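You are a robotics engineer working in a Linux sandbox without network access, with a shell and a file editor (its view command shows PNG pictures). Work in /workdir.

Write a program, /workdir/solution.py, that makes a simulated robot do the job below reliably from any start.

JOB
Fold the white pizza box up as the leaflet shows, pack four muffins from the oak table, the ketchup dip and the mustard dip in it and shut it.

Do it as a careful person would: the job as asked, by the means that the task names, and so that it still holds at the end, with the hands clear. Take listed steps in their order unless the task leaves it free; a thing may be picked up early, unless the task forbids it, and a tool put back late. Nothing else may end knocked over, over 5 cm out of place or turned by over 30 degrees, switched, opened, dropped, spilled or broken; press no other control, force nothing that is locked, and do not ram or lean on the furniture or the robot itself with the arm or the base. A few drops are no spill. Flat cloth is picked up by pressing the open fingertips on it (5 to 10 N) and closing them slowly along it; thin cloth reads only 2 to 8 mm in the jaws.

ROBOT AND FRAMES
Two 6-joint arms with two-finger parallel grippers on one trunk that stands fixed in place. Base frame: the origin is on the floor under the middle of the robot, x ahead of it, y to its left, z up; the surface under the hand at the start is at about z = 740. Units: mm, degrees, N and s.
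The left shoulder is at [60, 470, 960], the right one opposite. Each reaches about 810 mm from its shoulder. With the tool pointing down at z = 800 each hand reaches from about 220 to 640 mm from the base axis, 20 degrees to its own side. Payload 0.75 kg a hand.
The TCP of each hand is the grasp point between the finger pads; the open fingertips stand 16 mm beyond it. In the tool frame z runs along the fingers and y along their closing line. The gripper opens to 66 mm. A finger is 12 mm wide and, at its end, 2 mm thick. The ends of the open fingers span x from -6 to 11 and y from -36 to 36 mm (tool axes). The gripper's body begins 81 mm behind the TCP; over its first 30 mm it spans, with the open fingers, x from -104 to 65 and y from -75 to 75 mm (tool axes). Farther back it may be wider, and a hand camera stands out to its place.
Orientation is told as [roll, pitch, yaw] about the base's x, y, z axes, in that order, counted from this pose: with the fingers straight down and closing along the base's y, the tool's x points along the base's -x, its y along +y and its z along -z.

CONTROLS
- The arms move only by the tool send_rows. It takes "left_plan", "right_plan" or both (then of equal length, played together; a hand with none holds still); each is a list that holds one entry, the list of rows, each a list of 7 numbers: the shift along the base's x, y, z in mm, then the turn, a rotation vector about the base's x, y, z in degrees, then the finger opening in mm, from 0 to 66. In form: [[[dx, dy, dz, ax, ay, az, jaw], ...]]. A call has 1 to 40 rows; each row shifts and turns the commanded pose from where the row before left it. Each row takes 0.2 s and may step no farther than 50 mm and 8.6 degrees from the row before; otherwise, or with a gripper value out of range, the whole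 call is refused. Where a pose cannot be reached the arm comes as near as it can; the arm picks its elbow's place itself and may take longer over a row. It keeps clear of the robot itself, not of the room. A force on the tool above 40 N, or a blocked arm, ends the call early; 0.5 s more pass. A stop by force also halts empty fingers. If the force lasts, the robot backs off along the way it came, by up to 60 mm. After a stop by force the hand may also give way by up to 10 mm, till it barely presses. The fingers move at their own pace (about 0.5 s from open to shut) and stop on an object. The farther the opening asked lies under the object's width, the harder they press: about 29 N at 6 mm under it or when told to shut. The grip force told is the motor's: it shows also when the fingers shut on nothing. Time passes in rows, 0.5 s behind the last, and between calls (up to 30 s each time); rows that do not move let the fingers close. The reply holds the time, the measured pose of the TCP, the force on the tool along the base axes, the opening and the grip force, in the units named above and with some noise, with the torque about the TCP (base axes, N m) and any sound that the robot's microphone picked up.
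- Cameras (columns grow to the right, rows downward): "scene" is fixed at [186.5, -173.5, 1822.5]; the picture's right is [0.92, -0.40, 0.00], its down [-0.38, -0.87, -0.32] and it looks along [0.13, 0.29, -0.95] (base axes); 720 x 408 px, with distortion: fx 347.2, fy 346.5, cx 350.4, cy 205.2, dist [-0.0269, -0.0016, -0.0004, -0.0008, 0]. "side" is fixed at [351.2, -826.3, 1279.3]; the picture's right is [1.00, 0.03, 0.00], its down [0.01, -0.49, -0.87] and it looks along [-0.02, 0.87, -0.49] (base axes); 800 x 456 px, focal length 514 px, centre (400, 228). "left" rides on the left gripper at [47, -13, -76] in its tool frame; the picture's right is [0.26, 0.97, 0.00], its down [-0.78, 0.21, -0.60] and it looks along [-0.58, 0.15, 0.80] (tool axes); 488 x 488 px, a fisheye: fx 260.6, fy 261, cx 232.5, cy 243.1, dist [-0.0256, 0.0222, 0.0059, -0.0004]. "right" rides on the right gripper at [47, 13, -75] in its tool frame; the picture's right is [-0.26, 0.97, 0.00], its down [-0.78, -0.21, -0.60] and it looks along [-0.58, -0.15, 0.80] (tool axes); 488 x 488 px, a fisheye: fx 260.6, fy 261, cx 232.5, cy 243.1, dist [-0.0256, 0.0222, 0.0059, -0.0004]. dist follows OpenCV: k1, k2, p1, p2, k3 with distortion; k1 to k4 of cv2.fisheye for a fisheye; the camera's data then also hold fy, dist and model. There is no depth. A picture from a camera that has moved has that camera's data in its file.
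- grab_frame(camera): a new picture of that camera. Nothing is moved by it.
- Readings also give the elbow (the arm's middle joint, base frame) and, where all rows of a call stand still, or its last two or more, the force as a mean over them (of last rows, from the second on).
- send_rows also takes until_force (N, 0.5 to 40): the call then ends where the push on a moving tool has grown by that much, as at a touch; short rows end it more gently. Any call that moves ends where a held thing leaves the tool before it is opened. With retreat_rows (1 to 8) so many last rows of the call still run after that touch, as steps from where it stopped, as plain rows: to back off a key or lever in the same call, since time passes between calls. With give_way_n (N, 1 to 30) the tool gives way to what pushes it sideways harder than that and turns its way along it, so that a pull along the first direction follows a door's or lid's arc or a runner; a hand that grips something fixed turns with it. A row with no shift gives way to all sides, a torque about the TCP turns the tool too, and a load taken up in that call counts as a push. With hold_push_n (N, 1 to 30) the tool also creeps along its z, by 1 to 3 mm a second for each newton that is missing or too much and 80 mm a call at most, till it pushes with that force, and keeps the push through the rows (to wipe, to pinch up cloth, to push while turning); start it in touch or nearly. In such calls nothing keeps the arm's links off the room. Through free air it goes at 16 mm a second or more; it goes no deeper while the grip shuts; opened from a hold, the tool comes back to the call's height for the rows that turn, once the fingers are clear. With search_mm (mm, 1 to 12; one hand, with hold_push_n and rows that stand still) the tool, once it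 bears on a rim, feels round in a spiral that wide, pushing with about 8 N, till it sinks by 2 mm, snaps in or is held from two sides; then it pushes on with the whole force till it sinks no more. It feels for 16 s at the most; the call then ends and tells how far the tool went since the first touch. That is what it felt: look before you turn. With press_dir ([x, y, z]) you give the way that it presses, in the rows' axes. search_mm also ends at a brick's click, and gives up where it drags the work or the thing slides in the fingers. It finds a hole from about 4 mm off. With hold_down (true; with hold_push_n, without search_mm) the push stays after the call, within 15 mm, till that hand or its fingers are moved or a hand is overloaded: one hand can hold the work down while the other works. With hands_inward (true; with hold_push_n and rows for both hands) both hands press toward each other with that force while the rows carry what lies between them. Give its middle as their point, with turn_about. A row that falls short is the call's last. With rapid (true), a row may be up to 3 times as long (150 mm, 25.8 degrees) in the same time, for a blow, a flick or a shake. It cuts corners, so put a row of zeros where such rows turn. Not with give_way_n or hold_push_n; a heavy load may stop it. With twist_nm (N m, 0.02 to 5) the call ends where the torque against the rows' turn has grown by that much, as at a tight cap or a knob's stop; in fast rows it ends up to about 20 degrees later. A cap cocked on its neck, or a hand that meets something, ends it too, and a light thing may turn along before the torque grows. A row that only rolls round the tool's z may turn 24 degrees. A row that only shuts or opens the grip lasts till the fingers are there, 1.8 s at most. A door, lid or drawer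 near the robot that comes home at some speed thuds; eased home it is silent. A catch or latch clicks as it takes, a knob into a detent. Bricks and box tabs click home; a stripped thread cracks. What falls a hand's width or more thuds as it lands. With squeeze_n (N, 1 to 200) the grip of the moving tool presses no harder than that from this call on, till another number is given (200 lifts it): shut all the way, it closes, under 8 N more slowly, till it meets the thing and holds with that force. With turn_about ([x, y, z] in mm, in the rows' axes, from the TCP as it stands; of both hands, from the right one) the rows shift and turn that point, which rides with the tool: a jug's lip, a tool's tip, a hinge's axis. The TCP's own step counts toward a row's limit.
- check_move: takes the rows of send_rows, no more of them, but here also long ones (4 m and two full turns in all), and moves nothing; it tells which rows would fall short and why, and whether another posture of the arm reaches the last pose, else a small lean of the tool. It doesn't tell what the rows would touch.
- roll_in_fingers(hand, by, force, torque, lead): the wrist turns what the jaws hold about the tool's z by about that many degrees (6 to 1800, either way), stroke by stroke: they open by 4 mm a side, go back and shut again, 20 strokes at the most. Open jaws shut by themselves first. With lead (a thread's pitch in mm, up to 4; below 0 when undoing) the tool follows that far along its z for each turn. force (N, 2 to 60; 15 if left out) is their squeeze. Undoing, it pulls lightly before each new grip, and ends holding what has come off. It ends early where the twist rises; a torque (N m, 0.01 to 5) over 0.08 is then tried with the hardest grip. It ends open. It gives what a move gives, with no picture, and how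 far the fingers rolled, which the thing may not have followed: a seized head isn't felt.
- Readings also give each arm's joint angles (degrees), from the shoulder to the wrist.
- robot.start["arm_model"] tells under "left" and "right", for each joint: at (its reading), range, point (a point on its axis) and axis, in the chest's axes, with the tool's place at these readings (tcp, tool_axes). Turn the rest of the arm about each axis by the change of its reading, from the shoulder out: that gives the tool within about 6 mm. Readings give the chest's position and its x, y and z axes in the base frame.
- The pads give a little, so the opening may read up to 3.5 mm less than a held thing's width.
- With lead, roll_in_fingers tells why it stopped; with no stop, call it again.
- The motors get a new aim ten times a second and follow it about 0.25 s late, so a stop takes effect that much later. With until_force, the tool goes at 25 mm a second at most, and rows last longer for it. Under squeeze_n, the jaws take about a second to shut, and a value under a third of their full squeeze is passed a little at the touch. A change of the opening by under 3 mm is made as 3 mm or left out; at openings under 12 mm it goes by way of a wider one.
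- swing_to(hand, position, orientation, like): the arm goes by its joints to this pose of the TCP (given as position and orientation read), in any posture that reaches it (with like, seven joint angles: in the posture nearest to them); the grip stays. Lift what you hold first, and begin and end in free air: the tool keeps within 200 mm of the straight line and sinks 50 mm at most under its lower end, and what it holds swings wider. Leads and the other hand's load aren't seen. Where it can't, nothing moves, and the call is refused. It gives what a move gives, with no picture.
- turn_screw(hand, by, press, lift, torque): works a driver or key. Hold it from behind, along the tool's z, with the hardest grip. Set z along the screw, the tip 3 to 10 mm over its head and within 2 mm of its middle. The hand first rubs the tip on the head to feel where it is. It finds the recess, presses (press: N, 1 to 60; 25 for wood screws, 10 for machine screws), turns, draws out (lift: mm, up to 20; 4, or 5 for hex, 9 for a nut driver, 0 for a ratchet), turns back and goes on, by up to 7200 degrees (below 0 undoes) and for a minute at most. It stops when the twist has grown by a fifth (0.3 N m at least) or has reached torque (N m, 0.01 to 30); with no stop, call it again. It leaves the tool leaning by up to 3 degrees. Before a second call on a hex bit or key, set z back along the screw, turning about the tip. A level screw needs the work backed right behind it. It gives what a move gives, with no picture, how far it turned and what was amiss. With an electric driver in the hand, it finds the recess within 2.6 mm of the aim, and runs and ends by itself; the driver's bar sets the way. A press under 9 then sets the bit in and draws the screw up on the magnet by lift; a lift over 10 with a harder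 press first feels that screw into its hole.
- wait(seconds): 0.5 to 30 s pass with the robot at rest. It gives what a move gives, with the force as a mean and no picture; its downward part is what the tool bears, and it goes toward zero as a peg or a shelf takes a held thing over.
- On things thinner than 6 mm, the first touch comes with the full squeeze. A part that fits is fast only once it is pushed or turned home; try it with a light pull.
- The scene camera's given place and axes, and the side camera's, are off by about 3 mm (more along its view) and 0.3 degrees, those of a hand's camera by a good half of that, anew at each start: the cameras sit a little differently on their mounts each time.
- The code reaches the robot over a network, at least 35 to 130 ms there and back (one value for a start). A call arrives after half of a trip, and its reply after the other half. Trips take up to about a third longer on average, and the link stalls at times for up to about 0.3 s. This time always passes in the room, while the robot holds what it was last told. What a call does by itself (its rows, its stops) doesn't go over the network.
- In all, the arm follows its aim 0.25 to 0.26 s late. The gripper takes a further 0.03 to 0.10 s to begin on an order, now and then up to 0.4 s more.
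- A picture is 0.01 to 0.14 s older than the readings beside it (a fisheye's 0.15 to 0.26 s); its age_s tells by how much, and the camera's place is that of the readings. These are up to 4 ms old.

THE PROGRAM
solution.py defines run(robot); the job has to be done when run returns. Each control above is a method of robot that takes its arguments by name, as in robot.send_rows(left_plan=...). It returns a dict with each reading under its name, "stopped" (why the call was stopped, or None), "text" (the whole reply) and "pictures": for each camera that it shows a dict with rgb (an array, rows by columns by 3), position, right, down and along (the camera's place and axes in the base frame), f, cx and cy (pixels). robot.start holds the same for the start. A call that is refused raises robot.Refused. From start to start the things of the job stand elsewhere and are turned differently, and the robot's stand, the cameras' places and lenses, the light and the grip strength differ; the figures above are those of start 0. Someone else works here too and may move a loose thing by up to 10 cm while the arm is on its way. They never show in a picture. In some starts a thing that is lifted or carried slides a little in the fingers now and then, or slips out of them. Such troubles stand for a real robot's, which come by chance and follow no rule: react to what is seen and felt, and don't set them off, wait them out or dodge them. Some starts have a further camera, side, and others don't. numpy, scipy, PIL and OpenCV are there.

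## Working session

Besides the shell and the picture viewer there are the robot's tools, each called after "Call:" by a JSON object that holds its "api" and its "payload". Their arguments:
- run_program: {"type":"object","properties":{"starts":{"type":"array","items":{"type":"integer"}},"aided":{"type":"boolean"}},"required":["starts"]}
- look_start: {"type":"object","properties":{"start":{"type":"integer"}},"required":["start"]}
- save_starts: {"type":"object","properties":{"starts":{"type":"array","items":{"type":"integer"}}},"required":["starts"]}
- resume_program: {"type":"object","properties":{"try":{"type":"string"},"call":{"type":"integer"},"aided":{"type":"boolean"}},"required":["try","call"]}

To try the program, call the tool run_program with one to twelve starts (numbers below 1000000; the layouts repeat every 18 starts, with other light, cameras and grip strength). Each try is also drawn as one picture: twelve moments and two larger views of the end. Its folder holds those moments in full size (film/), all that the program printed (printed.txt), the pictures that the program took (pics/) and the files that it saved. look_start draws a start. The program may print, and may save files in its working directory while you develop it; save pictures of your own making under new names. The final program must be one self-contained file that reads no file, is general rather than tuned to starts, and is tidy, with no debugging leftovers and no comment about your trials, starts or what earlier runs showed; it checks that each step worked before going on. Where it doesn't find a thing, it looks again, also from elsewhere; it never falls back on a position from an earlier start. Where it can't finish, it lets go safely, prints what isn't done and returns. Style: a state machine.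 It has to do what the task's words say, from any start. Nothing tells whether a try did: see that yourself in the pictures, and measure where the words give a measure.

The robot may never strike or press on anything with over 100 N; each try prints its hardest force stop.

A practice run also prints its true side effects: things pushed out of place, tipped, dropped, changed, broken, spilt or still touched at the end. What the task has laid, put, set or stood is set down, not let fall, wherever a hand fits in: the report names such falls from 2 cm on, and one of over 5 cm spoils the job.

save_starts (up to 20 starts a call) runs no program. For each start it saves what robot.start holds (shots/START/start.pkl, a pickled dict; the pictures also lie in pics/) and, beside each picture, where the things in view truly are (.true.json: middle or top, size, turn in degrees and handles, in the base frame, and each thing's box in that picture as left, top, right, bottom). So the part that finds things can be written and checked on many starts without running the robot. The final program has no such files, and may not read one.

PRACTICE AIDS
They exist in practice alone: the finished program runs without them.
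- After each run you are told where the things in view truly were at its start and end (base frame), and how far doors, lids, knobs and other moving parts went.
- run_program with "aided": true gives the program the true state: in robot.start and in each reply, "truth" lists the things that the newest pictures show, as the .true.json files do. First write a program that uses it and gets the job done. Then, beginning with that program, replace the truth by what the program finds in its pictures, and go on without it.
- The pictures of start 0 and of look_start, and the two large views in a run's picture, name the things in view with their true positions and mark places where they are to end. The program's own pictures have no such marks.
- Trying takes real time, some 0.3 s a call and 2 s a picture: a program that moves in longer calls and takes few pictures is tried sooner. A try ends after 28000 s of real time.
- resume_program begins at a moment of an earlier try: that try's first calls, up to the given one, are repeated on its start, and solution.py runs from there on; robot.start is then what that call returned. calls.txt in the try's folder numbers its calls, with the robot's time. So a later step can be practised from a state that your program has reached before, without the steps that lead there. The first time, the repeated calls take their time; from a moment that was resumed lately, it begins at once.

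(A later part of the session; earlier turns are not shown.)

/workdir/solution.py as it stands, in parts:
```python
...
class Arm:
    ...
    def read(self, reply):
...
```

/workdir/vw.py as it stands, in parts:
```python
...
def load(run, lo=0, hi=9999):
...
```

Call:
{"api": "run_program", "payload": {"starts": [112,113,114,115,116,117,2018,2037,2056,2075,2094,2113]}}

```text
start 112: the program ran to its end; ended at 955 s after 432 calls; force stops 0; side effects: none; picture: runs/078_start112/film.png
truly, at the start (base frame, mm): white pizza box middle [400.0, 115.0, 741.0], turned 175.0 degrees; muffin middle [606.0, 378.0, 756.0], turned 129.0 degrees; white pizza box inside top [400.0, 113.0, 743.0], turned 175.0 degrees; muffin middle [495.0, 370.0, 756.0], turned 60.0 degrees; muffin middle [330.0, 407.0, 756.0], turned -29.0 degrees; muffin middle [416.0, 418.0, 756.0], turned 14.0 degrees; ketchup dip middle [380.0, -469.0, 755.0], turned 65.0 degrees; mustard dip middle [643.0, -231.0, 755.0], turned -150.0 degrees; white pizza box back wall middle [389.0, -10.0, 741.0], turned to -0.0 degrees (shut 90.0, open 0.0); white pizza box inner wall middle [417.0, 303.0, 741.0], turned to -0.0 degrees (shut 90.0, open 0.0); white pizza box wall top middle [414.0, 271.0, 741.0], turned to -0.0 degrees (shut 90.0, open 0.0); white pizza box right back ear middle [270.0, 3.0, 741.0], turned to 0.0 degrees (shut 90.0, open 0.0); white pizza box front wall middle [411.0, 240.0, 741.0], turned to -0.0 degrees (shut 90.0, open 0.0); white pizza box lid middle [379.0, -130.0, 741.0], turned to 0.0 degrees (shut 90.0, open 0.0); white pizza box right lid wing middle [270.0, -124.0, 741.0], turned to 0.0 degrees (shut 90.0, open 0.0); white pizza box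 left front ear middle [530.0, 227.0, 741.0], turned to -0.0 degrees (shut 90.0, open 0.0)
truly, at the end (base frame, mm): white pizza box middle [377.0, 21.0, 741.0], turned -177.0 degrees; muffin middle [430.0, 59.0, 759.0], turned 142.0 degrees; white pizza box inside top [377.0, 19.0, 743.0], turned -177.0 degrees; muffin middle [377.0, 58.0, 759.0], turned 76.0 degrees; muffin middle [326.0, -13.0, 759.0], turned 25.0 degrees; muffin middle [322.0, 56.0, 759.0], turned -13.0 degrees; ketchup dip middle [377.0, -14.0, 758.0], turned 67.0 degrees; mustard dip middle [433.0, -9.0, 758.0], turned -170.0 degrees; spindle middle [525.0, -830.0, 824.0], turned -90.0 degrees; spindle holder middle [525.0, -830.0, 754.0], turned -90.0 degrees
truly, parts that move: white pizza box back wall turns from 90 (shut) to 0 (open) degrees: -0 at the start, -1.8 to 90.4 on the way, 87.8 at the end; white pizza box inner wall turns from 90 (shut) to 0 (open) degrees: -0 at the start, -0 to 109.3 on the way, 89.6 at the end; white pizza box wall top turns from 90 (shut) to 0 (open) degrees: -0 at the start, -0 to 96.9 on the way, 89.7 at the end; white pizza box right back ear turns from 90 (shut) to 0 (open) degrees: 0 at the start, -27.7 to 149.5 on the way, 89.5 at the end; white pizza box front wall turns from 90 (shut) to 0 (open) degrees: -0 at the start, -0.1 to 90.4 on the way, 89.5 at the end; white pizza box lid turns from 90 (shut) to 0 (open) degrees: 0 at the start, -3.6 to 93.4 on the way, 93.4 at the end; white pizza box right lid wing turns from 90 (shut) to 0 (open) degrees: 0 at the start, 0 to 147.1 on the way, 88.2 at the end; white pizza box left front ear turns from 90 (shut) to 0 (open) degrees: -0 at the start, -37 to 149.2 on the way, 89.6 at the end
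The box is folded, packed and shut.

start 113: the program ran to its end; ended at 985 s after 447 calls; force stops 0; side effects: none; picture: runs/078_start113/film.png
truly, at the start (base frame, mm): white pizza box middle [401.0, -60.0, 741.0], turned -178.0 degrees; muffin middle [404.0, 212.0, 756.0], turned 18.0 degrees; white pizza box inside top [401.0, -62.0, 743.0], turned -178.0 degrees; muffin middle [663.0, 143.0, 756.0], turned 95.0 degrees; muffin middle [322.0, 257.0, 756.0], turned -54.0 degrees; muffin middle [407.0, 297.0, 756.0], turned 29.0 degrees; ketchup dip middle [584.0, -420.0, 755.0], turned -91.0 degrees; mustard dip middle [389.0, -519.0, 755.0], turned -53.0 degrees; white pizza box inner wall middle [394.0, 128.0, 741.0], turned to -0.0 degrees (shut 90.0, open 0.0); white pizza box wall top middle [395.0, 97.0, 741.0], turned to -0.0 degrees (shut 90.0, open 0.0); white pizza box front wall middle [396.0, 65.0, 741.0], turned to -0.0 degrees (shut 90.0, open 0.0); white pizza box back wall middle [406.0, -185.0, 741.0], turned to -0.0 degrees (shut 90.0, open 0.0); white pizza box lid middle [411.0, -305.0, 741.0], turned to 0.0 degrees (shut 90.0, open 0.0); white pizza box right front ear middle [276.0, 57.0, 741.0], turned to -0.0 degrees (shut 90.0, open 0.0); white pizza box left back ear middle [526.0, -178.0, 741.0], turned to 0.0 degrees (shut 90.0, open 0.0); white pizza box right back ear middle [286.0, -188.0, 741.0], turned to 0.0 degrees (shut 90.0, open 0.0)
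truly, at the end (base frame, mm): white pizza box middle [376.0, 26.0, 741.0], turned -177.0 degrees; muffin middle [374.0, 64.0, 759.0], turned 59.0 degrees; white pizza box inside top [376.0, 25.0, 743.0], turned -177.0 degrees; muffin middle [321.0, 60.0, 759.0], turned -9.0 degrees; muffin middle [426.0, 64.0, 759.0], turned 128.0 degrees; muffin middle [323.0, -8.0, 759.0], turned 59.0 degrees; ketchup dip middle [432.0, -4.0, 758.0], turned -94.0 degrees; mustard dip middle [377.0, -8.0, 758.0], turned -42.0 degrees
truly, parts that move: white pizza box inner wall turns from 90 (shut) to 0 (open) degrees: -0 at the start, -0 to 110.2 on the way, 89.9 at the end; white pizza box wall top turns from 90 (shut) to 0 (open) degrees: -0 at the start, -0 to 96.8 on the way, 89.4 at the end; white pizza box front wall turns from 90 (shut) to 0 (open) degrees: -0 at the start, -0.1 to 90.4 on the way, 89.5 at the end; white pizza box back wall turns from 90 (shut) to 0 (open) degrees: -0 at the start, -3.3 to 90.4 on the way, 87.8 at the end; white pizza box lid turns from 90 (shut) to 0 (open) degrees: 0 at the start, -3.6 to 93.4 on the way, 93.4 at the end; white pizza box right front ear turns from 90 (shut) to 0 (open) degrees: -0 at the start, -12.8 to 148.8 on the way, 89.6 at the end; white pizza box left back ear turns from 90 (shut) to 0 (open) degrees: 0 at the start, -19 to 149.9 on the way, 89.5 at the end; white pizza box right back ear turns from 90 (shut) to 0 (open) degrees: 0 at the start, -27.6 to 149 on the way, 89.5 at the end
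The box is folded, packed and shut.

start 114: the program ran to its end; ended at 994 s after 450 calls; force stops 0; side effects: none; picture: runs/078_start114/film.png
truly, at the start (base frame, mm): white pizza box middle [452.0, -42.0, 741.0], turned -157.0 degrees; muffin middle [406.0, 318.0, 756.0], turned -16.0 degrees; white pizza box inside top [452.0, -43.0, 743.0], turned -157.0 degrees; muffin middle [320.0, 248.0, 756.0], turned -38.0 degrees; muffin middle [605.0, 174.0, 756.0], turned 95.0 degrees; muffin middle [491.0, 292.0, 756.0], turned 85.0 degrees; ketchup dip middle [466.0, -539.0, 755.0], turned 125.0 degrees; mustard dip middle [361.0, -521.0, 755.0], turned -153.0 degrees; white pizza box inner wall middle [378.0, 132.0, 741.0], turned to -0.0 degrees (shut 90.0, open 0.0); white pizza box wall top middle [391.0, 103.0, 741.0], turned to -0.0 degrees (shut 90.0, open 0.0); white pizza box front wall middle [403.0, 74.0, 741.0], turned to -0.0 degrees (shut 90.0, open 0.0); white pizza box right front ear middle [293.0, 25.0, 741.0], turned to -0.0 degrees (shut 90.0, open 0.0); white pizza box right back ear middle [389.0, -201.0, 741.0], turned to 0.0 degrees (shut 90.0, open 0.0); white pizza box right side middle [341.0, -88.0, 741.0], turned to 0.0 degrees (shut 90.0, open 0.0); white pizza box right lid wing middle [448.0, -314.0, 741.0], turned to 0.0 degrees (shut 90.0, open 0.0); white pizza box left front ear middle [515.0, 118.0, 741.0], turned to -0.0 degrees (shut 90.0, open 0.0)
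truly, at the end (base frame, mm): white pizza box middle [379.0, 28.0, 741.0], turned -176.0 degrees; muffin middle [325.0, 60.0, 759.0], turned 6.0 degrees; white pizza box inside top [379.0, 26.0, 743.0], turned -176.0 degrees; muffin middle [432.0, 68.0, 759.0], turned 128.0 degrees; muffin middle [378.0, 65.0, 759.0], turned 110.0 degrees; muffin middle [327.0, -8.0, 759.0], turned 12.0 degrees; ketchup dip middle [440.0, -3.0, 758.0], turned 138.0 degrees; mustard dip middle [381.0, -6.0, 758.0], turned -139.0 degrees
truly, parts that move: white pizza box inner wall turns from 90 (shut) to 0 (open) degrees: -0 at the start, -0 to 109.9 on the way, 90.7 at the end; white pizza box wall top turns from 90 (shut) to 0 (open) degrees: -0 at the start, -0 to 97 on the way, 88.5 at the end; white pizza box front wall turns from 90 (shut) to 0 (open) degrees: -0 at the start, -0.1 to 90.4 on the way, 89.5 at the end; white pizza box right front ear turns from 90 (shut) to 0 (open) degrees: -0 at the start, -26.1 to 148.5 on the way, 89.6 at the end; white pizza box right back ear turns from 90 (shut) to 0 (open) degrees: 0 at the start, -26.1 to 149.3 on the way, 89.5 at the end; white pizza box right side turns from 90 (shut) to 0 (open) degrees: 0 at the start, 0 to 145.7 on the way, 89.5 at the end; white pizza box right lid wing turns from 90 (shut) to 0 (open) degrees: 0 at the start, 0 to 147 on the way, 88.2 at the end; white pizza box left front ear turns from 90 (shut) to 0 (open) degrees: -0 at the start, -43.6 to 149 on the way, 89.6 at the end
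The box is folded, packed and shut.

start 115: the program ran to its end; ended at 966 s after 431 calls; force stops 0; side effects: none; picture: runs/078_start115/film.png
truly, at the start (base frame, mm): white pizza box middle [427.0, 12.0, 741.0], turned 170.0 degrees; muffin middle [497.0, 316.0, 756.0], turned 43.0 degrees; white pizza box inside top [426.0, 10.0, 743.0], turned 170.0 degrees; muffin middle [667.0, 250.0, 756.0], turned 84.0 degrees; muffin middle [414.0, 299.0, 756.0], turned -7.0 degrees; muffin middle [313.0, 298.0, 756.0], turned -37.0 degrees; ketchup dip middle [508.0, -447.0, 755.0], turned 77.0 degrees; mustard dip middle [554.0, -552.0, 755.0], turned 59.0 degrees; white pizza box right back ear middle [287.0, -88.0, 741.0], turned to 0.0 degrees (shut 90.0, open 0.0); white pizza box back wall middle [404.0, -112.0, 741.0], turned to -0.0 degrees (shut 90.0, open 0.0); white pizza box right lid wing middle [275.0, -214.0, 741.0], turned to 0.0 degrees (shut 90.0, open 0.0); white pizza box lid middle [383.0, -230.0, 741.0], turned to 0.0 degrees (shut 90.0, open 0.0); white pizza box right side middle [308.0, 33.0, 741.0], turned to 0.0 degrees (shut 90.0, open 0.0); white pizza box left back ear middle [523.0, -130.0, 741.0], turned to 0.0 degrees (shut 90.0, open 0.0); white pizza box right front ear middle [330.0, 153.0, 741.0], turned to -0.0 degrees (shut 90.0, open 0.0); white pizza box left lid wing middle [490.0, -253.0, 741.0], turned to 0.0 degrees (shut 90.0, open 0.0)
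truly, at the end (base frame, mm): white pizza box middle [383.0, 27.0, 741.0], turned -177.0 degrees; muffin middle [435.0, 66.0, 759.0], turned 106.0 degrees; white pizza box inside top [383.0, 25.0, 743.0], turned -177.0 degrees; muffin middle [382.0, 63.0, 759.0], turned 65.0 degrees; muffin middle [332.0, -8.0, 759.0], turned 22.0 degrees; muffin middle [329.0, 59.0, 759.0], turned 0.0 degrees; ketchup dip middle [385.0, -7.0, 758.0], turned 77.0 degrees; mustard dip middle [437.0, -4.0, 758.0], turned 71.0 degrees
truly, parts that move: white pizza box right back ear turns from 90 (shut) to 0 (open) degrees: 0 at the start, -21.2 to 149.4 on the way, 89.5 at the end; white pizza box back wall turns from 90 (shut) to 0 (open) degrees: -0 at the start, -3.3 to 90.4 on the way, 87.8 at the end; white pizza box right lid wing turns from 90 (shut) to 0 (open) degrees: 0 at the start, -0.3 to 147.4 on the way, 88.2 at the end; white pizza box lid turns from 90 (shut) to 0 (open) degrees: 0 at the start, -3.6 to 93.3 on the way, 93.3 at the end; white pizza box right side turns from 90 (shut) to 0 (open) degrees: 0 at the start, 0 to 144 on the way, 89.5 at the end; white pizza box left back ear turns from 90 (shut) to 0 (open) degrees: 0 at the start, -13.8 to 150.1 on the way, 89.5 at the end; white pizza box right front ear turns from 90 (shut) to 0 (open) degrees: -0 at the start, -21.2 to 148.8 on the way, 89.6 at the end; white pizza box left lid wing turns from 90 (shut) to 0 (open) degrees: 0 at the start, 0 to 146.8 on the way, 88.2 at the end
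The box is folded, packed and shut.

start 116: the program ran to its end; ended at 992 s after 477 calls; force stops 0; side effects: none; picture: runs/078_start116/film.png
truly, at the start (base frame, mm): white pizza box middle [405.0, -1.0, 741.0], turned 140.0 degrees; muffin middle [349.0, 233.0, 756.0], turned 25.0 degrees; white pizza box inside top [404.0, -2.0, 743.0], turned 140.0 degrees; muffin middle [549.0, 245.0, 756.0], turned 92.0 degrees; muffin middle [445.0, 265.0, 756.0], turned 67.0 degrees; muffin middle [242.0, 238.0, 756.0], turned -39.0 degrees; ketchup dip middle [500.0, -440.0, 755.0], turned -43.0 degrees; mustard dip middle [482.0, -595.0, 755.0], turned -84.0 degrees; white pizza box right front ear middle [391.0, 170.0, 741.0], turned to -0.0 degrees (shut 90.0, open 0.0); white pizza box left back ear middle [419.0, -172.0, 741.0], turned to 0.0 degrees (shut 90.0, open 0.0); white pizza box right side middle [312.0, 76.0, 741.0], turned to 0.0 degrees (shut 90.0, open 0.0); white pizza box back wall middle [325.0, -97.0, 741.0], turned to -0.0 degrees (shut 90.0, open 0.0); white pizza box left lid wing middle [331.0, -263.0, 741.0], turned to 0.0 degrees (shut 90.0, open 0.0); white pizza box front wall middle [485.0, 96.0, 741.0], turned to -0.0 degrees (shut 90.0, open 0.0); white pizza box wall top middle [505.0, 120.0, 741.0], turned to -0.0 degrees (shut 90.0, open 0.0); white pizza box inner wall middle [525.0, 144.0, 741.0], turned to -0.0 degrees (shut 90.0, open 0.0)
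truly, at the end (base frame, mm): white pizza box middle [384.0, 17.0, 741.0], turned -177.0 degrees; muffin middle [332.0, -17.0, 759.0], turned 67.0 degrees; white pizza box inside top [384.0, 16.0, 743.0], turned -177.0 degrees; muffin middle [383.0, 54.0, 759.0], turned 99.0 degrees; muffin middle [437.0, 53.0, 759.0], turned 120.0 degrees; muffin middle [327.0, 50.0, 759.0], turned -44.0 degrees; ketchup dip middle [440.0, -15.0, 758.0], turned -44.0 degrees; mustard dip middle [386.0, -18.0, 758.0], turned -65.0 degrees
truly, parts that move: white pizza box right front ear turns from 90 (shut) to 0 (open) degrees: -0 at the start, -27.9 to 149.1 on the way, 89.7 at the end; white pizza box left back ear turns from 90 (shut) to 0 (open) degrees: 0 at the start, -19.1 to 149.3 on the way, 89.5 at the end; white pizza box right side turns from 90 (shut) to 0 (open) degrees: 0 at the start, 0 to 146.7 on the way, 89.6 at the end; white pizza box back wall turns from 90 (shut) to 0 (open) degrees: -0 at the start, -2.7 to 90.4 on the way, 87.8 at the end; white pizza box left lid wing turns from 90 (shut) to 0 (open) degrees: 0 at the start, 0 to 147.4 on the way, 88.2 at the end; white pizza box front wall turns from 90 (shut) to 0 (open) degrees: -0 at the start, -0.1 to 90.4 on the way, 89.5 at the end; white pizza box wall top turns from 90 (shut) to 0 (open) degrees: -0 at the start, -0 to 96.7 on the way, 90.1 at the end; white pizza box inner wall turns from 90 (shut) to 0 (open) degrees: -0 at the start, -0 to 109.9 on the way, 89.2 at the end
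The box is folded, packed and shut.

start 117: the program ran to its end; ended at 1014 s after 462 calls; force stops 0; side effects: none; picture: runs/078_start117/film.png
truly, at the start (base frame, mm): white pizza box middle [429.0, 92.0, 741.0], turned 176.0 degrees; muffin middle [238.0, 367.0, 756.0], turned -42.0 degrees; white pizza box inside top [429.0, 90.0, 743.0], turned 176.0 degrees; muffin middle [571.0, 343.0, 756.0], turned 78.0 degrees; muffin middle [442.0, 392.0, 756.0], turned 61.0 degrees; muffin middle [368.0, 365.0, 756.0], turned 8.0 degrees; ketchup dip middle [501.0, -332.0, 755.0], turned -119.0 degrees; mustard dip middle [326.0, -380.0, 755.0], turned 131.0 degrees; white pizza box right back ear middle [301.0, -22.0, 741.0], turned to 0.0 degrees (shut 90.0, open 0.0); white pizza box right lid wing middle [303.0, -149.0, 741.0], turned to 0.0 degrees (shut 90.0, open 0.0); white pizza box right front ear middle [318.0, 223.0, 741.0], turned to -0.0 degrees (shut 90.0, open 0.0); white pizza box back wall middle [421.0, -33.0, 741.0], turned to -0.0 degrees (shut 90.0, open 0.0); white pizza box right side middle [309.0, 100.0, 741.0], turned to 0.0 degrees (shut 90.0, open 0.0); white pizza box front wall middle [438.0, 217.0, 741.0], turned to -0.0 degrees (shut 90.0, open 0.0); white pizza box wall top middle [440.0, 249.0, 741.0], turned to -0.0 degrees (shut 90.0, open 0.0); white pizza box inner wall middle [442.0, 280.0, 741.0], turned to -0.0 degrees (shut 90.0, open 0.0)
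truly, at the end (base frame, mm): white pizza box middle [384.0, 27.0, 741.0], turned -176.0 degrees; muffin middle [436.0, 66.0, 759.0], turned 96.0 degrees; white pizza box inside top [384.0, 25.0, 743.0], turned -176.0 degrees; muffin middle [383.0, 64.0, 759.0], turned 77.0 degrees; muffin middle [332.0, -9.0, 759.0], turned 32.0 degrees; muffin middle [328.0, 60.0, 759.0], turned -69.0 degrees; ketchup dip middle [440.0, -5.0, 758.0], turned -134.0 degrees; mustard dip middle [386.0, -6.0, 758.0], turned 116.0 degrees; spindle middle [475.0, -830.0, 824.0], turned -90.0 degrees; spindle holder middle [475.0, -830.0, 754.0], turned -90.0 degrees
truly, parts that move: white pizza box right back ear turns from 90 (shut) to 0 (open) degrees: 0 at the start, -27.7 to 148.9 on the way, 89.5 at the end; white pizza box right lid wing turns from 90 (shut) to 0 (open) degrees: 0 at the start, 0 to 147.4 on the way, 88.2 at the end; white pizza box right front ear turns from 90 (shut) to 0 (open) degrees: -0 at the start, -27.7 to 149.1 on the way, 89.6 at the end; white pizza box back wall turns from 90 (shut) to 0 (open) degrees: -0 at the start, -2 to 90.4 on the way, 87.8 at the end; white pizza box right side turns from 90 (shut) to 0 (open) degrees: 0 at the start, 0 to 146.3 on the way, 89.9 at the end; white pizza box front wall turns from 90 (shut) to 0 (open) degrees: -0 at the start, -0.1 to 90.4 on the way, 89.5 at the end; white pizza box wall top turns from 90 (shut) to 0 (open) degrees: -0 at the start, -0 to 96.9 on the way, 88.8 at the end; white pizza box inner wall turns from 90 (shut) to 0 (open) degrees: -0 at the start, -0 to 110 on the way, 90.5 at the end
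The box is folded, packed and shut.

start 2018: the program ran to its end; ended at 1024 s after 459 calls; force stops 0; side effects: none; picture: runs/078_start2018/film.png
truly, at the start (base frame, mm): white pizza box middle [343.0, 114.0, 741.0], turned -145.0 degrees; muffin middle [529.0, 298.0, 756.0], turned 81.0 degrees; white pizza box inside top [344.0, 113.0, 743.0], turned -145.0 degrees; muffin middle [357.0, 425.0, 756.0], turned 19.0 degrees; muffin middle [276.0, 454.0, 756.0], turned -16.0 degrees; muffin middle [530.0, 465.0, 756.0], turned 105.0 degrees; ketchup dip middle [343.0, -387.0, 755.0], turned -171.0 degrees; mustard dip middle [521.0, -446.0, 755.0], turned -43.0 degrees; white pizza box left front ear middle [371.0, 283.0, 741.0], turned to -0.0 degrees (shut 90.0, open 0.0); white pizza box wall top middle [253.0, 243.0, 741.0], turned to -0.0 degrees (shut 90.0, open 0.0); white pizza box inner wall middle [235.0, 269.0, 741.0], turned to -0.0 degrees (shut 90.0, open 0.0); white pizza box front wall middle [271.0, 217.0, 741.0], turned to -0.0 degrees (shut 90.0, open 0.0); white pizza box left side middle [441.0, 183.0, 741.0], turned to 0.0 degrees (shut 90.0, open 0.0); white pizza box right back ear middle [314.0, -55.0, 741.0], turned to 0.0 degrees (shut 90.0, open 0.0); white pizza box right side middle [244.0, 46.0, 741.0], turned to 0.0 degrees (shut 90.0, open 0.0); white pizza box back wall middle [414.0, 11.0, 741.0], turned to -0.0 degrees (shut 90.0, open 0.0)
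truly, at the end (base frame, mm): white pizza box middle [383.0, 16.0, 741.0], turned -177.0 degrees; muffin middle [434.0, 54.0, 759.0], turned 105.0 degrees; white pizza box inside top [383.0, 14.0, 743.0], turned -177.0 degrees; muffin middle [380.0, 52.0, 759.0], turned 109.0 degrees; muffin middle [329.0, -20.0, 759.0], turned 32.0 degrees; muffin middle [327.0, 48.0, 759.0], turned -9.0 degrees; ketchup dip middle [385.0, -18.0, 758.0], turned 176.0 degrees; mustard dip middle [439.0, -15.0, 758.0], turned -43.0 degrees; spindle middle [475.0, -780.0, 824.0], turned -90.0 degrees; spindle holder middle [475.0, -780.0, 754.0], turned -90.0 degrees; ring burr middle [445.0, -870.0, 753.0], turned -90.0 degrees; sleeve middle [585.0, -795.0, 778.0], turned -90.0 degrees
truly, parts that move: white pizza box left front ear turns from 90 (shut) to 0 (open) degrees: -0 at the start, -28.5 to 148.5 on the way, 89.6 at the end; white pizza box wall top turns from 90 (shut) to 0 (open) degrees: -0 at the start, -0 to 96.8 on the way, 87.2 at the end; white pizza box inner wall turns from 90 (shut) to 0 (open) degrees: -0 at the start, -0 to 110.2 on the way, 92.1 at the end; white pizza box front wall turns from 90 (shut) to 0 (open) degrees: -0 at the start, -0.1 to 90.5 on the way, 89.5 at the end; white pizza box left side turns from 90 (shut) to 0 (open) degrees: 0 at the start, 0 to 147.1 on the way, 89.5 at the end; white pizza box right back ear turns from 90 (shut) to 0 (open) degrees: 0 at the start, -22.8 to 149 on the way, 89.5 at the end; white pizza box right side turns from 90 (shut) to 0 (open) degrees: 0 at the start, 0 to 144.5 on the way, 89.5 at the end; white pizza box back wall turns from 90 (shut) to 0 (open) degrees: -0 at the start, -2.4 to 90.4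 on the way, 87.8 at the end
The box is folded, packed and shut.

start 2037: the program ran to its end; ended at 1016 s after 469 calls; force stops 0; side effects: none; picture: runs/078_start2037/film.png
truly, at the start (base frame, mm): white pizza box middle [397.0, -93.0, 741.0], turned 168.0 degrees; muffin middle [253.0, 158.0, 756.0], turned -21.0 degrees; white pizza box inside top [397.0, -94.0, 743.0], turned 168.0 degrees; muffin middle [251.0, 236.0, 756.0], turned -14.0 degrees; muffin middle [428.0, 232.0, 756.0], turned 82.0 degrees; muffin middle [563.0, 242.0, 756.0], turned 133.0 degrees; ketchup dip middle [576.0, -496.0, 755.0], turned 85.0 degrees; mustard dip middle [487.0, -502.0, 755.0], turned -18.0 degrees; white pizza box right front ear middle [305.0, 52.0, 741.0], turned to -0.0 degrees (shut 90.0, open 0.0); white pizza box inner wall middle [436.0, 92.0, 741.0], turned to -0.0 degrees (shut 90.0, open 0.0); white pizza box right back ear middle [255.0, -189.0, 741.0], turned to 0.0 degrees (shut 90.0, open 0.0); white pizza box wall top middle [429.0, 61.0, 741.0], turned to -0.0 degrees (shut 90.0, open 0.0); white pizza box back wall middle [372.0, -215.0, 741.0], turned to -0.0 degrees (shut 90.0, open 0.0); white pizza box right side middle [280.0, -68.0, 741.0], turned to 0.0 degrees (shut 90.0, open 0.0); white pizza box front wall middle [423.0, 30.0, 741.0], turned to -0.0 degrees (shut 90.0, open 0.0); white pizza box right lid wing middle [240.0, -314.0, 741.0], turned to 0.0 degrees (shut 90.0, open 0.0)
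truly, at the end (base frame, mm): white pizza box middle [386.0, 22.0, 741.0], turned -178.0 degrees; muffin middle [331.0, 53.0, 759.0], turned -50.0 degrees; white pizza box inside top [386.0, 20.0, 743.0], turned -178.0 degrees; muffin middle [385.0, 57.0, 759.0], turned 124.0 degrees; muffin middle [442.0, 60.0, 759.0], turned 160.0 degrees; muffin middle [333.0, -13.0, 759.0], turned 127.0 degrees; ketchup dip middle [442.0, -10.0, 758.0], turned 90.0 degrees; mustard dip middle [386.0, -10.0, 758.0], turned -9.0 degrees
truly, parts that move: white pizza box right front ear turns from 90 (shut) to 0 (open) degrees: -0 at the start, -13.6 to 149.6 on the way, 89.6 at the end; white pizza box inner wall turns from 90 (shut) to 0 (open) degrees: -0 at the start, -0 to 110.1 on the way, 89.1 at the end; white pizza box right back ear turns from 90 (shut) to 0 (open) degrees: 0 at the start, -28.4 to 148.9 on the way, 89.5 at the end; white pizza box wall top turns from 90 (shut) to 0 (open) degrees: -0 at the start, -0 to 96.9 on the way, 90.2 at the end; white pizza box back wall turns from 90 (shut) to 0 (open) degrees: -0 at the start, -1.5 to 90.5 on the way, 87.8 at the end; white pizza box right side turns from 90 (shut) to 0 (open) degrees: 0 at the start, 0 to 147.1 on the way, 89.6 at the end; white pizza box front wall turns from 90 (shut) to 0 (open) degrees: -0 at the start, -0.1 to 90.5 on the way, 89.5 at the end; white pizza box right lid wing turns from 90 (shut) to 0 (open) degrees: 0 at the start, 0 to 147.6 on the way, 88.2 at the end
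The box is folded, packed and shut.

start 2056: the program ran to its end; ended at 990 s after 430 calls; force stops 0; side effects: none; picture: runs/078_start2056/film.png
truly, at the start (base frame, mm): white pizza box middle [400.0, 115.0, 741.0], turned 175.0 degrees; muffin middle [606.0, 378.0, 756.0], turned 129.0 degrees; white pizza box inside top [400.0, 113.0, 743.0], turned 175.0 degrees; muffin middle [495.0, 370.0, 756.0], turned 60.0 degrees; muffin middle [330.0, 407.0, 756.0], turned -29.0 degrees; muffin middle [416.0, 418.0, 756.0], turned 14.0 degrees; ketchup dip middle [380.0, -469.0, 755.0], turned 65.0 degrees; mustard dip middle [643.0, -231.0, 755.0], turned -150.0 degrees; white pizza box right back ear middle [270.0, 3.0, 741.0], turned to 0.0 degrees (shut 90.0, open 0.0); white pizza box right lid wing middle [270.0, -124.0, 741.0], turned to 0.0 degrees (shut 90.0, open 0.0); white pizza box back wall middle [389.0, -10.0, 741.0], turned to -0.0 degrees (shut 90.0, open 0.0); white pizza box lid middle [379.0, -130.0, 741.0], turned to 0.0 degrees (shut 90.0, open 0.0); white pizza box right side middle [281.0, 125.0, 741.0], turned to 0.0 degrees (shut 90.0, open 0.0); white pizza box inner wall middle [417.0, 303.0, 741.0], turned to -0.0 degrees (shut 90.0, open 0.0); white pizza box wall top middle [414.0, 271.0, 741.0], turned to -0.0 degrees (shut 90.0, open 0.0); white pizza box front wall middle [411.0, 240.0, 741.0], turned to -0.0 degrees (shut 90.0, open 0.0)
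truly, at the end (base frame, mm): white pizza box middle [378.0, 23.0, 741.0], turned -176.0 degrees; muffin middle [429.0, 62.0, 759.0], turned 142.0 degrees; white pizza box inside top [378.0, 22.0, 743.0], turned -176.0 degrees; muffin middle [375.0, 61.0, 759.0], turned 77.0 degrees; muffin middle [323.0, -12.0, 759.0], turned 25.0 degrees; muffin middle [322.0, 56.0, 759.0], turned -12.0 degrees; ketchup dip middle [380.0, -10.0, 758.0], turned 68.0 degrees; mustard dip middle [434.0, -8.0, 758.0], turned -168.0 degrees; spindle middle [525.0, -830.0, 824.0], turned -90.0 degrees; spindle holder middle [525.0, -830.0, 754.0], turned -90.0 degrees
truly, parts that move: white pizza box right back ear turns from 90 (shut) to 0 (open) degrees: 0 at the start, -27.9 to 148.7 on the way, 89.5 at the end; white pizza box right lid wing turns from 90 (shut) to 0 (open) degrees: 0 at the start, 0 to 147.4 on the way, 88.2 at the end; white pizza box back wall turns from 90 (shut) to 0 (open) degrees: -0 at the start, -1.6 to 90.4 on the way, 88.6 at the end; white pizza box lid turns from 90 (shut) to 0 (open) degrees: 0 at the start, -4.2 to 92.8 on the way, 92.8 at the end; white pizza box right side turns from 90 (shut) to 0 (open) degrees: 0 at the start, 0 to 146.4 on the way, 89.5 at the end; white pizza box inner wall turns from 90 (shut) to 0 (open) degrees: -0 at the start, -0 to 110.3 on the way, 91.4 at the end; white pizza box wall top turns from 90 (shut) to 0 (open) degrees: -0 at the start, -0 to 96.8 on the way, 87.8 at the end; white pizza box front wall turns from 90 (shut) to 0 (open) degrees: -0 at the start, -0.1 to 90.4 on the way, 89.5 at the end
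The box is folded, packed and shut.

start 2075: the program ran to its end; ended at 1020 s after 469 calls; force stops 0; side effects: none; picture: runs/078_start2075/film.png
truly, at the start (base frame, mm): white pizza box middle [401.0, -60.0, 741.0], turned -178.0 degrees; muffin middle [404.0, 212.0, 756.0], turned 18.0 degrees; white pizza box inside top [401.0, -62.0, 743.0], turned -178.0 degrees; muffin middle [663.0, 143.0, 756.0], turned 95.0 degrees; muffin middle [322.0, 257.0, 756.0], turned -54.0 degrees; muffin middle [407.0, 297.0, 756.0], turned 29.0 degrees; ketchup dip middle [584.0, -420.0, 755.0], turned -91.0 degrees; mustard dip middle [389.0, -519.0, 755.0], turned -53.0 degrees; white pizza box wall top middle [395.0, 97.0, 741.0], turned to -0.0 degrees (shut 90.0, open 0.0); white pizza box inner wall middle [394.0, 128.0, 741.0], turned to -0.0 degrees (shut 90.0, open 0.0); white pizza box front wall middle [396.0, 65.0, 741.0], turned to -0.0 degrees (shut 90.0, open 0.0); white pizza box right front ear middle [276.0, 57.0, 741.0], turned to -0.0 degrees (shut 90.0, open 0.0); white pizza box right side middle [281.0, -65.0, 741.0], turned to 0.0 degrees (shut 90.0, open 0.0); white pizza box left front ear middle [516.0, 67.0, 741.0], turned to -0.0 degrees (shut 90.0, open 0.0); white pizza box right back ear middle [286.0, -188.0, 741.0], turned to 0.0 degrees (shut 90.0, open 0.0); white pizza box back wall middle [406.0, -185.0, 741.0], turned to -0.0 degrees (shut 90.0, open 0.0)
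truly, at the end (base frame, mm): white pizza box middle [374.0, 25.0, 741.0], turned -178.0 degrees; muffin middle [372.0, 60.0, 759.0], turned 59.0 degrees; white pizza box inside top [374.0, 23.0, 743.0], turned -178.0 degrees; muffin middle [318.0, 59.0, 759.0], turned -10.0 degrees; muffin middle [423.0, 61.0, 759.0], turned 127.0 degrees; muffin middle [322.0, -8.0, 759.0], turned 58.0 degrees; ketchup dip middle [431.0, -8.0, 758.0], turned -102.0 degrees; mustard dip middle [375.0, -10.0, 758.0], turned -42.0 degrees
truly, parts that move: white pizza box wall top turns from 90 (shut) to 0 (open) degrees: -0 at the start, -0 to 96.8 on the way, 89.8 at the end; white pizza box inner wall turns from 90 (shut) to 0 (open) degrees: -0 at the start, -0 to 109.7 on the way, 89.5 at the end; white pizza box front wall turns from 90 (shut) to 0 (open) degrees: -0 at the start, -0.1 to 90.5 on the way, 89.5 at the end; white pizza box right front ear turns from 90 (shut) to 0 (open) degrees: -0 at the start, -13.6 to 149.1 on the way, 89.6 at the end; white pizza box right side turns from 90 (shut) to 0 (open) degrees: 0 at the start, 0 to 147.1 on the way, 89.6 at the end; white pizza box left front ear turns from 90 (shut) to 0 (open) degrees: -0 at the start, -42.2 to 148.2 on the way, 89.6 at the end; white pizza box right back ear turns from 90 (shut) to 0 (open) degrees: 0 at the start, -28.3 to 148.7 on the way, 89.5 at the end; white pizza box back wall turns from 90 (shut) to 0 (open) degrees: -0 at the start, -2.3 to 90.4 on the way, 87.9 at the end
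The box is folded, packed and shut.

start 2094: the program ran to its end; ended at 1003 s after 458 calls; force stops 0; side effects: none; picture: runs/078_start2094/film.png
truly, at the start (base frame, mm): white pizza box middle [452.0, -42.0, 741.0], turned -157.0 degrees; muffin middle [406.0, 318.0, 756.0], turned -16.0 degrees; white pizza box inside top [452.0, -43.0, 743.0], turned -157.0 degrees; muffin middle [320.0, 248.0, 756.0], turned -38.0 degrees; muffin middle [605.0, 174.0, 756.0], turned 95.0 degrees; muffin middle [491.0, 292.0, 756.0], turned 85.0 degrees; ketchup dip middle [466.0, -539.0, 755.0], turned 125.0 degrees; mustard dip middle [361.0, -521.0, 755.0], turned -153.0 degrees; white pizza box wall top middle [391.0, 103.0, 741.0], turned to -0.0 degrees (shut 90.0, open 0.0); white pizza box inner wall middle [378.0, 132.0, 741.0], turned to -0.0 degrees (shut 90.0, open 0.0); white pizza box front wall middle [403.0, 74.0, 741.0], turned to -0.0 degrees (shut 90.0, open 0.0); white pizza box left front ear middle [515.0, 118.0, 741.0], turned to -0.0 degrees (shut 90.0, open 0.0); white pizza box right front ear middle [293.0, 25.0, 741.0], turned to -0.0 degrees (shut 90.0, open 0.0); white pizza box right side middle [341.0, -88.0, 741.0], turned to 0.0 degrees (shut 90.0, open 0.0); white pizza box right back ear middle [389.0, -201.0, 741.0], turned to 0.0 degrees (shut 90.0, open 0.0); white pizza box left side middle [562.0, 5.0, 741.0], turned to 0.0 degrees (shut 90.0, open 0.0)
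truly, at the end (base frame, mm): white pizza box middle [383.0, 23.0, 741.0], turned -177.0 degrees; muffin middle [326.0, 56.0, 759.0], turned 7.0 degrees; white pizza box inside top [383.0, 21.0, 743.0], turned -177.0 degrees; muffin middle [437.0, 62.0, 759.0], turned 128.0 degrees; muffin middle [381.0, 59.0, 759.0], turned 111.0 degrees; muffin middle [332.0, -11.0, 759.0], turned 13.0 degrees; ketchup dip middle [437.0, -11.0, 758.0], turned 138.0 degrees; mustard dip middle [383.0, -12.0, 758.0], turned -140.0 degrees
truly, parts that move: white pizza box wall top turns from 90 (shut) to 0 (open) degrees: -0 at the start, -0 to 97.3 on the way, 89.4 at the end; white pizza box inner wall turns from 90 (shut) to 0 (open) degrees: -0 at the start, -0 to 109.7 on the way, 89.9 at the end; white pizza box front wall turns from 90 (shut) to 0 (open) degrees: -0 at the start, -0.1 to 90.4 on the way, 89.5 at the end; white pizza box left front ear turns from 90 (shut) to 0 (open) degrees: -0 at the start, -33.4 to 148.6 on the way, 89.6 at the end; white pizza box right front ear turns from 90 (shut) to 0 (open) degrees: -0 at the start, -13.2 to 149.3 on the way, 89.6 at the end; white pizza box right side turns from 90 (shut) to 0 (open) degrees: 0 at the start, 0 to 146.6 on the way, 89.5 at the end; white pizza box right back ear turns from 90 (shut) to 0 (open) degrees: 0 at the start, -27.9 to 149.3 on the way, 89.5 at the end; white pizza box left side turns from 90 (shut) to 0 (open) degrees: 0 at the start, 0 to 148.2 on the way, 89.7 at the end
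The box is folded, packed and shut.

start 2113: the program ran to its end; ended at 963 s after 431 calls; force stops 0; side effects: none; picture: runs/078_start2113/film.png
truly, at the start (base frame, mm): white pizza box middle [427.0, 12.0, 741.0], turned 170.0 degrees; muffin middle [497.0, 316.0, 756.0], turned 43.0 degrees; white pizza box inside top [426.0, 10.0, 743.0], turned 170.0 degrees; muffin middle [667.0, 250.0, 756.0], turned 84.0 degrees; muffin middle [414.0, 299.0, 756.0], turned -7.0 degrees; muffin middle [313.0, 298.0, 756.0], turned -37.0 degrees; ketchup dip middle [508.0, -447.0, 755.0], turned 77.0 degrees; mustard dip middle [554.0, -552.0, 755.0], turned 59.0 degrees; white pizza box right back ear middle [287.0, -88.0, 741.0], turned to 0.0 degrees (shut 90.0, open 0.0); white pizza box back wall middle [404.0, -112.0, 741.0], turned to -0.0 degrees (shut 90.0, open 0.0); white pizza box right lid wing middle [275.0, -214.0, 741.0], turned to 0.0 degrees (shut 90.0, open 0.0); white pizza box lid middle [383.0, -230.0, 741.0], turned to 0.0 degrees (shut 90.0, open 0.0); white pizza box right side middle [308.0, 33.0, 741.0], turned to 0.0 degrees (shut 90.0, open 0.0); white pizza box right front ear middle [330.0, 153.0, 741.0], turned to -0.0 degrees (shut 90.0, open 0.0); white pizza box left back ear middle [523.0, -130.0, 741.0], turned to 0.0 degrees (shut 90.0, open 0.0); white pizza box left lid wing middle [490.0, -253.0, 741.0], turned to 0.0 degrees (shut 90.0, open 0.0)
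truly, at the end (base frame, mm): white pizza box middle [383.0, 25.0, 741.0], turned -176.0 degrees; muffin middle [434.0, 64.0, 759.0], turned 107.0 degrees; white pizza box inside top [383.0, 23.0, 743.0], turned -176.0 degrees; muffin middle [380.0, 61.0, 759.0], turned 66.0 degrees; muffin middle [332.0, -12.0, 759.0], turned 23.0 degrees; muffin middle [327.0, 58.0, 759.0], turned -1.0 degrees; ketchup dip middle [383.0, -10.0, 758.0], turned 78.0 degrees; mustard dip middle [439.0, -5.0, 758.0], turned 70.0 degrees
truly, parts that move: white pizza box right back ear turns from 90 (shut) to 0 (open) degrees: 0 at the start, -27.9 to 149 on the way, 89.5 at the end; white pizza box back wall turns from 90 (shut) to 0 (open) degrees: -0 at the start, -1.1 to 90.4 on the way, 87.8 at the end; white pizza box right lid wing turns from 90 (shut) to 0 (open) degrees: 0 at the start, 0 to 148 on the way, 88.2 at the end; white pizza box lid turns from 90 (shut) to 0 (open) degrees: 0 at the start, -3.4 to 93.5 on the way, 93.5 at the end; white pizza box right side turns from 90 (shut) to 0 (open) degrees: 0 at the start, 0 to 146.8 on the way, 89.5 at the end; white pizza box right front ear turns from 90 (shut) to 0 (open) degrees: -0 at the start, -13.2 to 149.1 on the way, 89.6 at the end; white pizza box left back ear turns from 90 (shut) to 0 (open) degrees: 0 at the start, -16.8 to 149.7 on the way, 89.5 at the end; white pizza box left lid wing turns from 90 (shut) to 0 (open) degrees: 0 at the start, 0 to 147.1 on the way, 88.2 at the end
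The box is folded, packed and shut.
```

View /workdir/runs/078_start116/film.png

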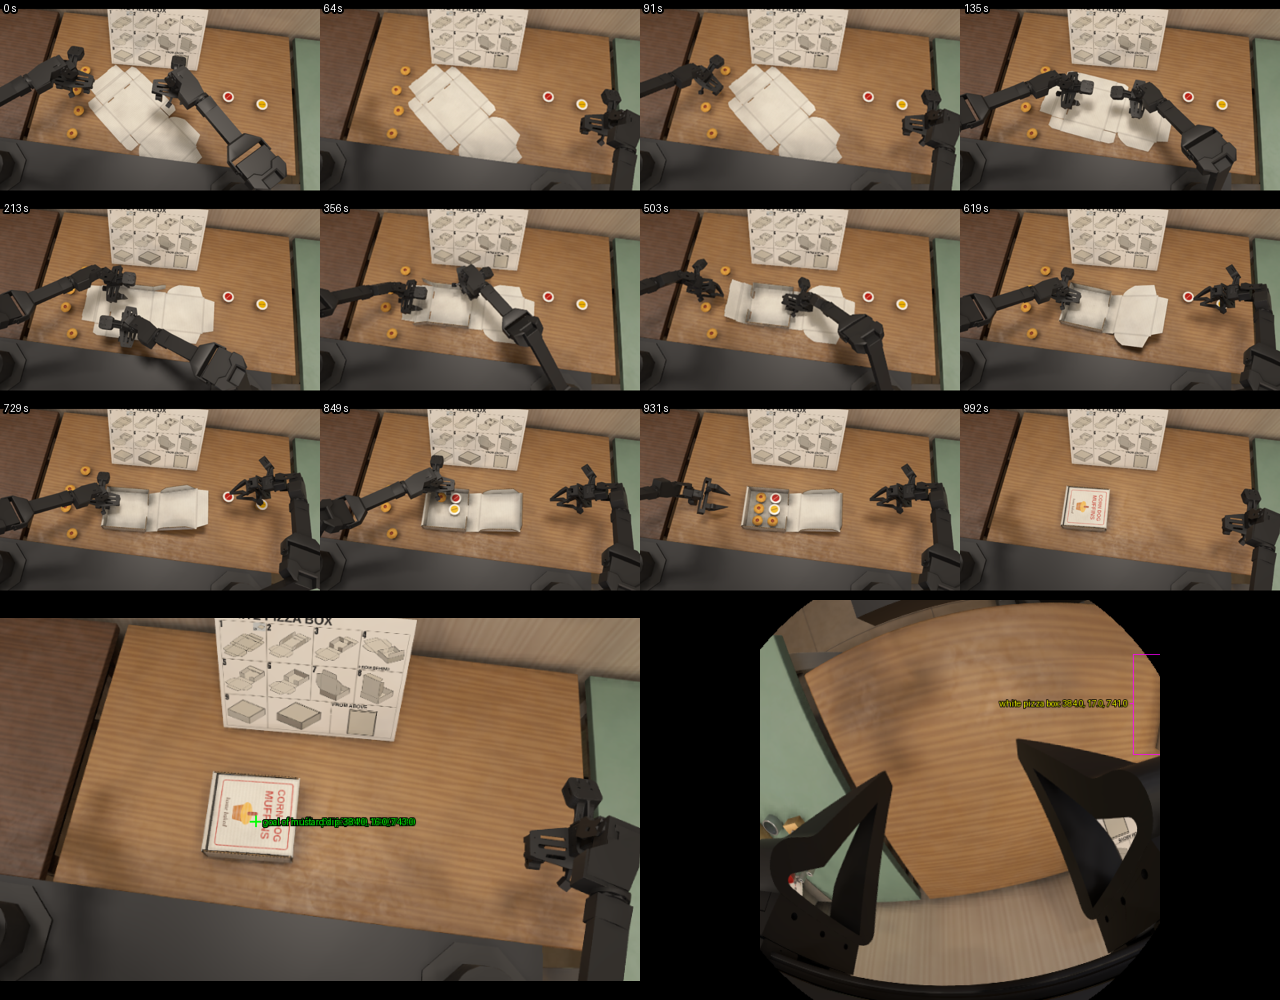

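```bash
cd /workdir; cat runs/078_*/calls.txt | cut -d' ' -f4- | sort | uniq -c | sort -rn | head; python3 - <<'EOF'
import pickle, json, numpy as np
S = set()
for k in range(36):
    st = pickle.load(open(f'/workdir/shots/{k}/start.pkl', 'rb'))
    m = st['arm_model']['left']
    j = m['joints'][0] if 'joints' in m else list(m.values())[0]
    S.add(str((np.round(st['chest position']).tolist(), np.round(j['point']).tolist() if isinstance(j, dict) else j, j.get('range'))))
print(S)
EOF
```

```text
   2814 send_rows
   1198 grab_frame
    657 swing_to
    617 wait
    129 check_moveTraceback (most recent call last):
  File "<stdin>", line 7, in <module>
AttributeError: 'list' object has no attribute 'get'
```

Call:
{"api": "save_starts", "payload": {"starts": [5000,5001,5002,5003,5004,5005,5006,5007,5008,5009,5010,5011,5012,5013,5014,5015,5016,5017,5018,5019]}}

```text
shots/5000: start.pkl, pics/000_scene.true.json, pics/000_right.true.json, pics/000_left.true.json, pics/000_side.true.json
shots/5001: start.pkl, pics/000_scene.true.json, pics/000_right.true.json, pics/000_left.true.json, pics/000_side.true.json
shots/5002: start.pkl, pics/000_scene.true.json, pics/000_right.true.json, pics/000_left.true.json, pics/000_side.true.json
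shots/5003: start.pkl, pics/000_scene.true.json, pics/000_right.true.json, pics/000_left.true.json, pics/000_side.true.json
shots/5004: start.pkl, pics/000_scene.true.json, pics/000_right.true.json, pics/000_left.true.json, pics/000_side.true.json
shots/5005: start.pkl, pics/000_scene.true.json, pics/000_right.true.json, pics/000_left.true.json, pics/000_side.true.json
shots/5006: start.pkl, pics/000_scene.true.json, pics/000_right.true.json, pics/000_left.true.json, pics/000_side.true.json
shots/5007: start.pkl, pics/000_scene.true.json, pics/000_right.true.json, pics/000_left.true.json, pics/000_side.true.json
shots/5008: start.pkl, pics/000_scene.true.json, pics/000_right.true.json, pics/000_left.true.json, pics/000_side.true.json
shots/5009: start.pkl, pics/000_scene.true.json, pics/000_right.true.json, pics/000_left.true.json, pics/000_side.true.json
shots/5010: start.pkl, pics/000_scene.true.json, pics/000_right.true.json, pics/000_left.true.json, pics/000_side.true.json
shots/5011: start.pkl, pics/000_scene.true.json, pics/000_right.true.json, pics/000_left.true.json, pics/000_side.true.json
shots/5012: start.pkl, pics/000_scene.true.json, pics/000_right.true.json, pics/000_left.true.json, pics/000_side.true.json
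shots/5013: start.pkl, pics/000_scene.true.json, pics/000_right.true.json, pics/000_left.true.json, pics/000_side.true.json
shots/5014: start.pkl, pics/000_scene.true.json, pics/000_right.true.json, pics/000_left.true.json, pics/000_side.true.json
shots/5015: start.pkl, pics/000_scene.true.json, pics/000_right.true.json, pics/000_left.true.json, pics/000_side.true.json
shots/5016: start.pkl, pics/000_scene.true.json, pics/000_right.true.json, pics/000_left.true.json, pics/000_side.true.json
shots/5017: start.pkl, pics/000_scene.true.json, pics/000_right.true.json, pics/000_left.true.json, pics/000_side.true.json
shots/5018: start.pkl, pics/000_scene.true.json, pics/000_right.true.json, pics/000_left.true.json, pics/000_side.true.json
shots/5019: start.pkl, pics/000_scene.true.json, pics/000_right.true.json, pics/000_left.true.json, pics/000_side.true.json
```

```bash
cd /workdir && cmp solution.py tmp/final_078.py && echo SAME && wc solution.py && grep -nE "open\(|pickle|np\.load|imread|imwrite|truth|\.save\(|TODO|DEBUG|debug|start [0-9]|trial|earlier run|run [0-9]{2,3}" solution.py; python3 -m pyflakes solution.py 2>/dev/null; python3 -c "import ast;ast.parse(open('/workdir/solution.py').read());print('parses')"; grep -nE "^(import|from) " solution.py
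```

```text
SAME
 1624  9946 77812 solution.py
parses
8:import re
9:from collections import Counter
10:from contextlib import suppress
11:from enum import Enum
12:from typing import NamedTuple
14:import numpy as np
15:import cv2
16:from scipy.ndimage import map_coordinates
17:from scipy.spatial.transform import Rotation
```

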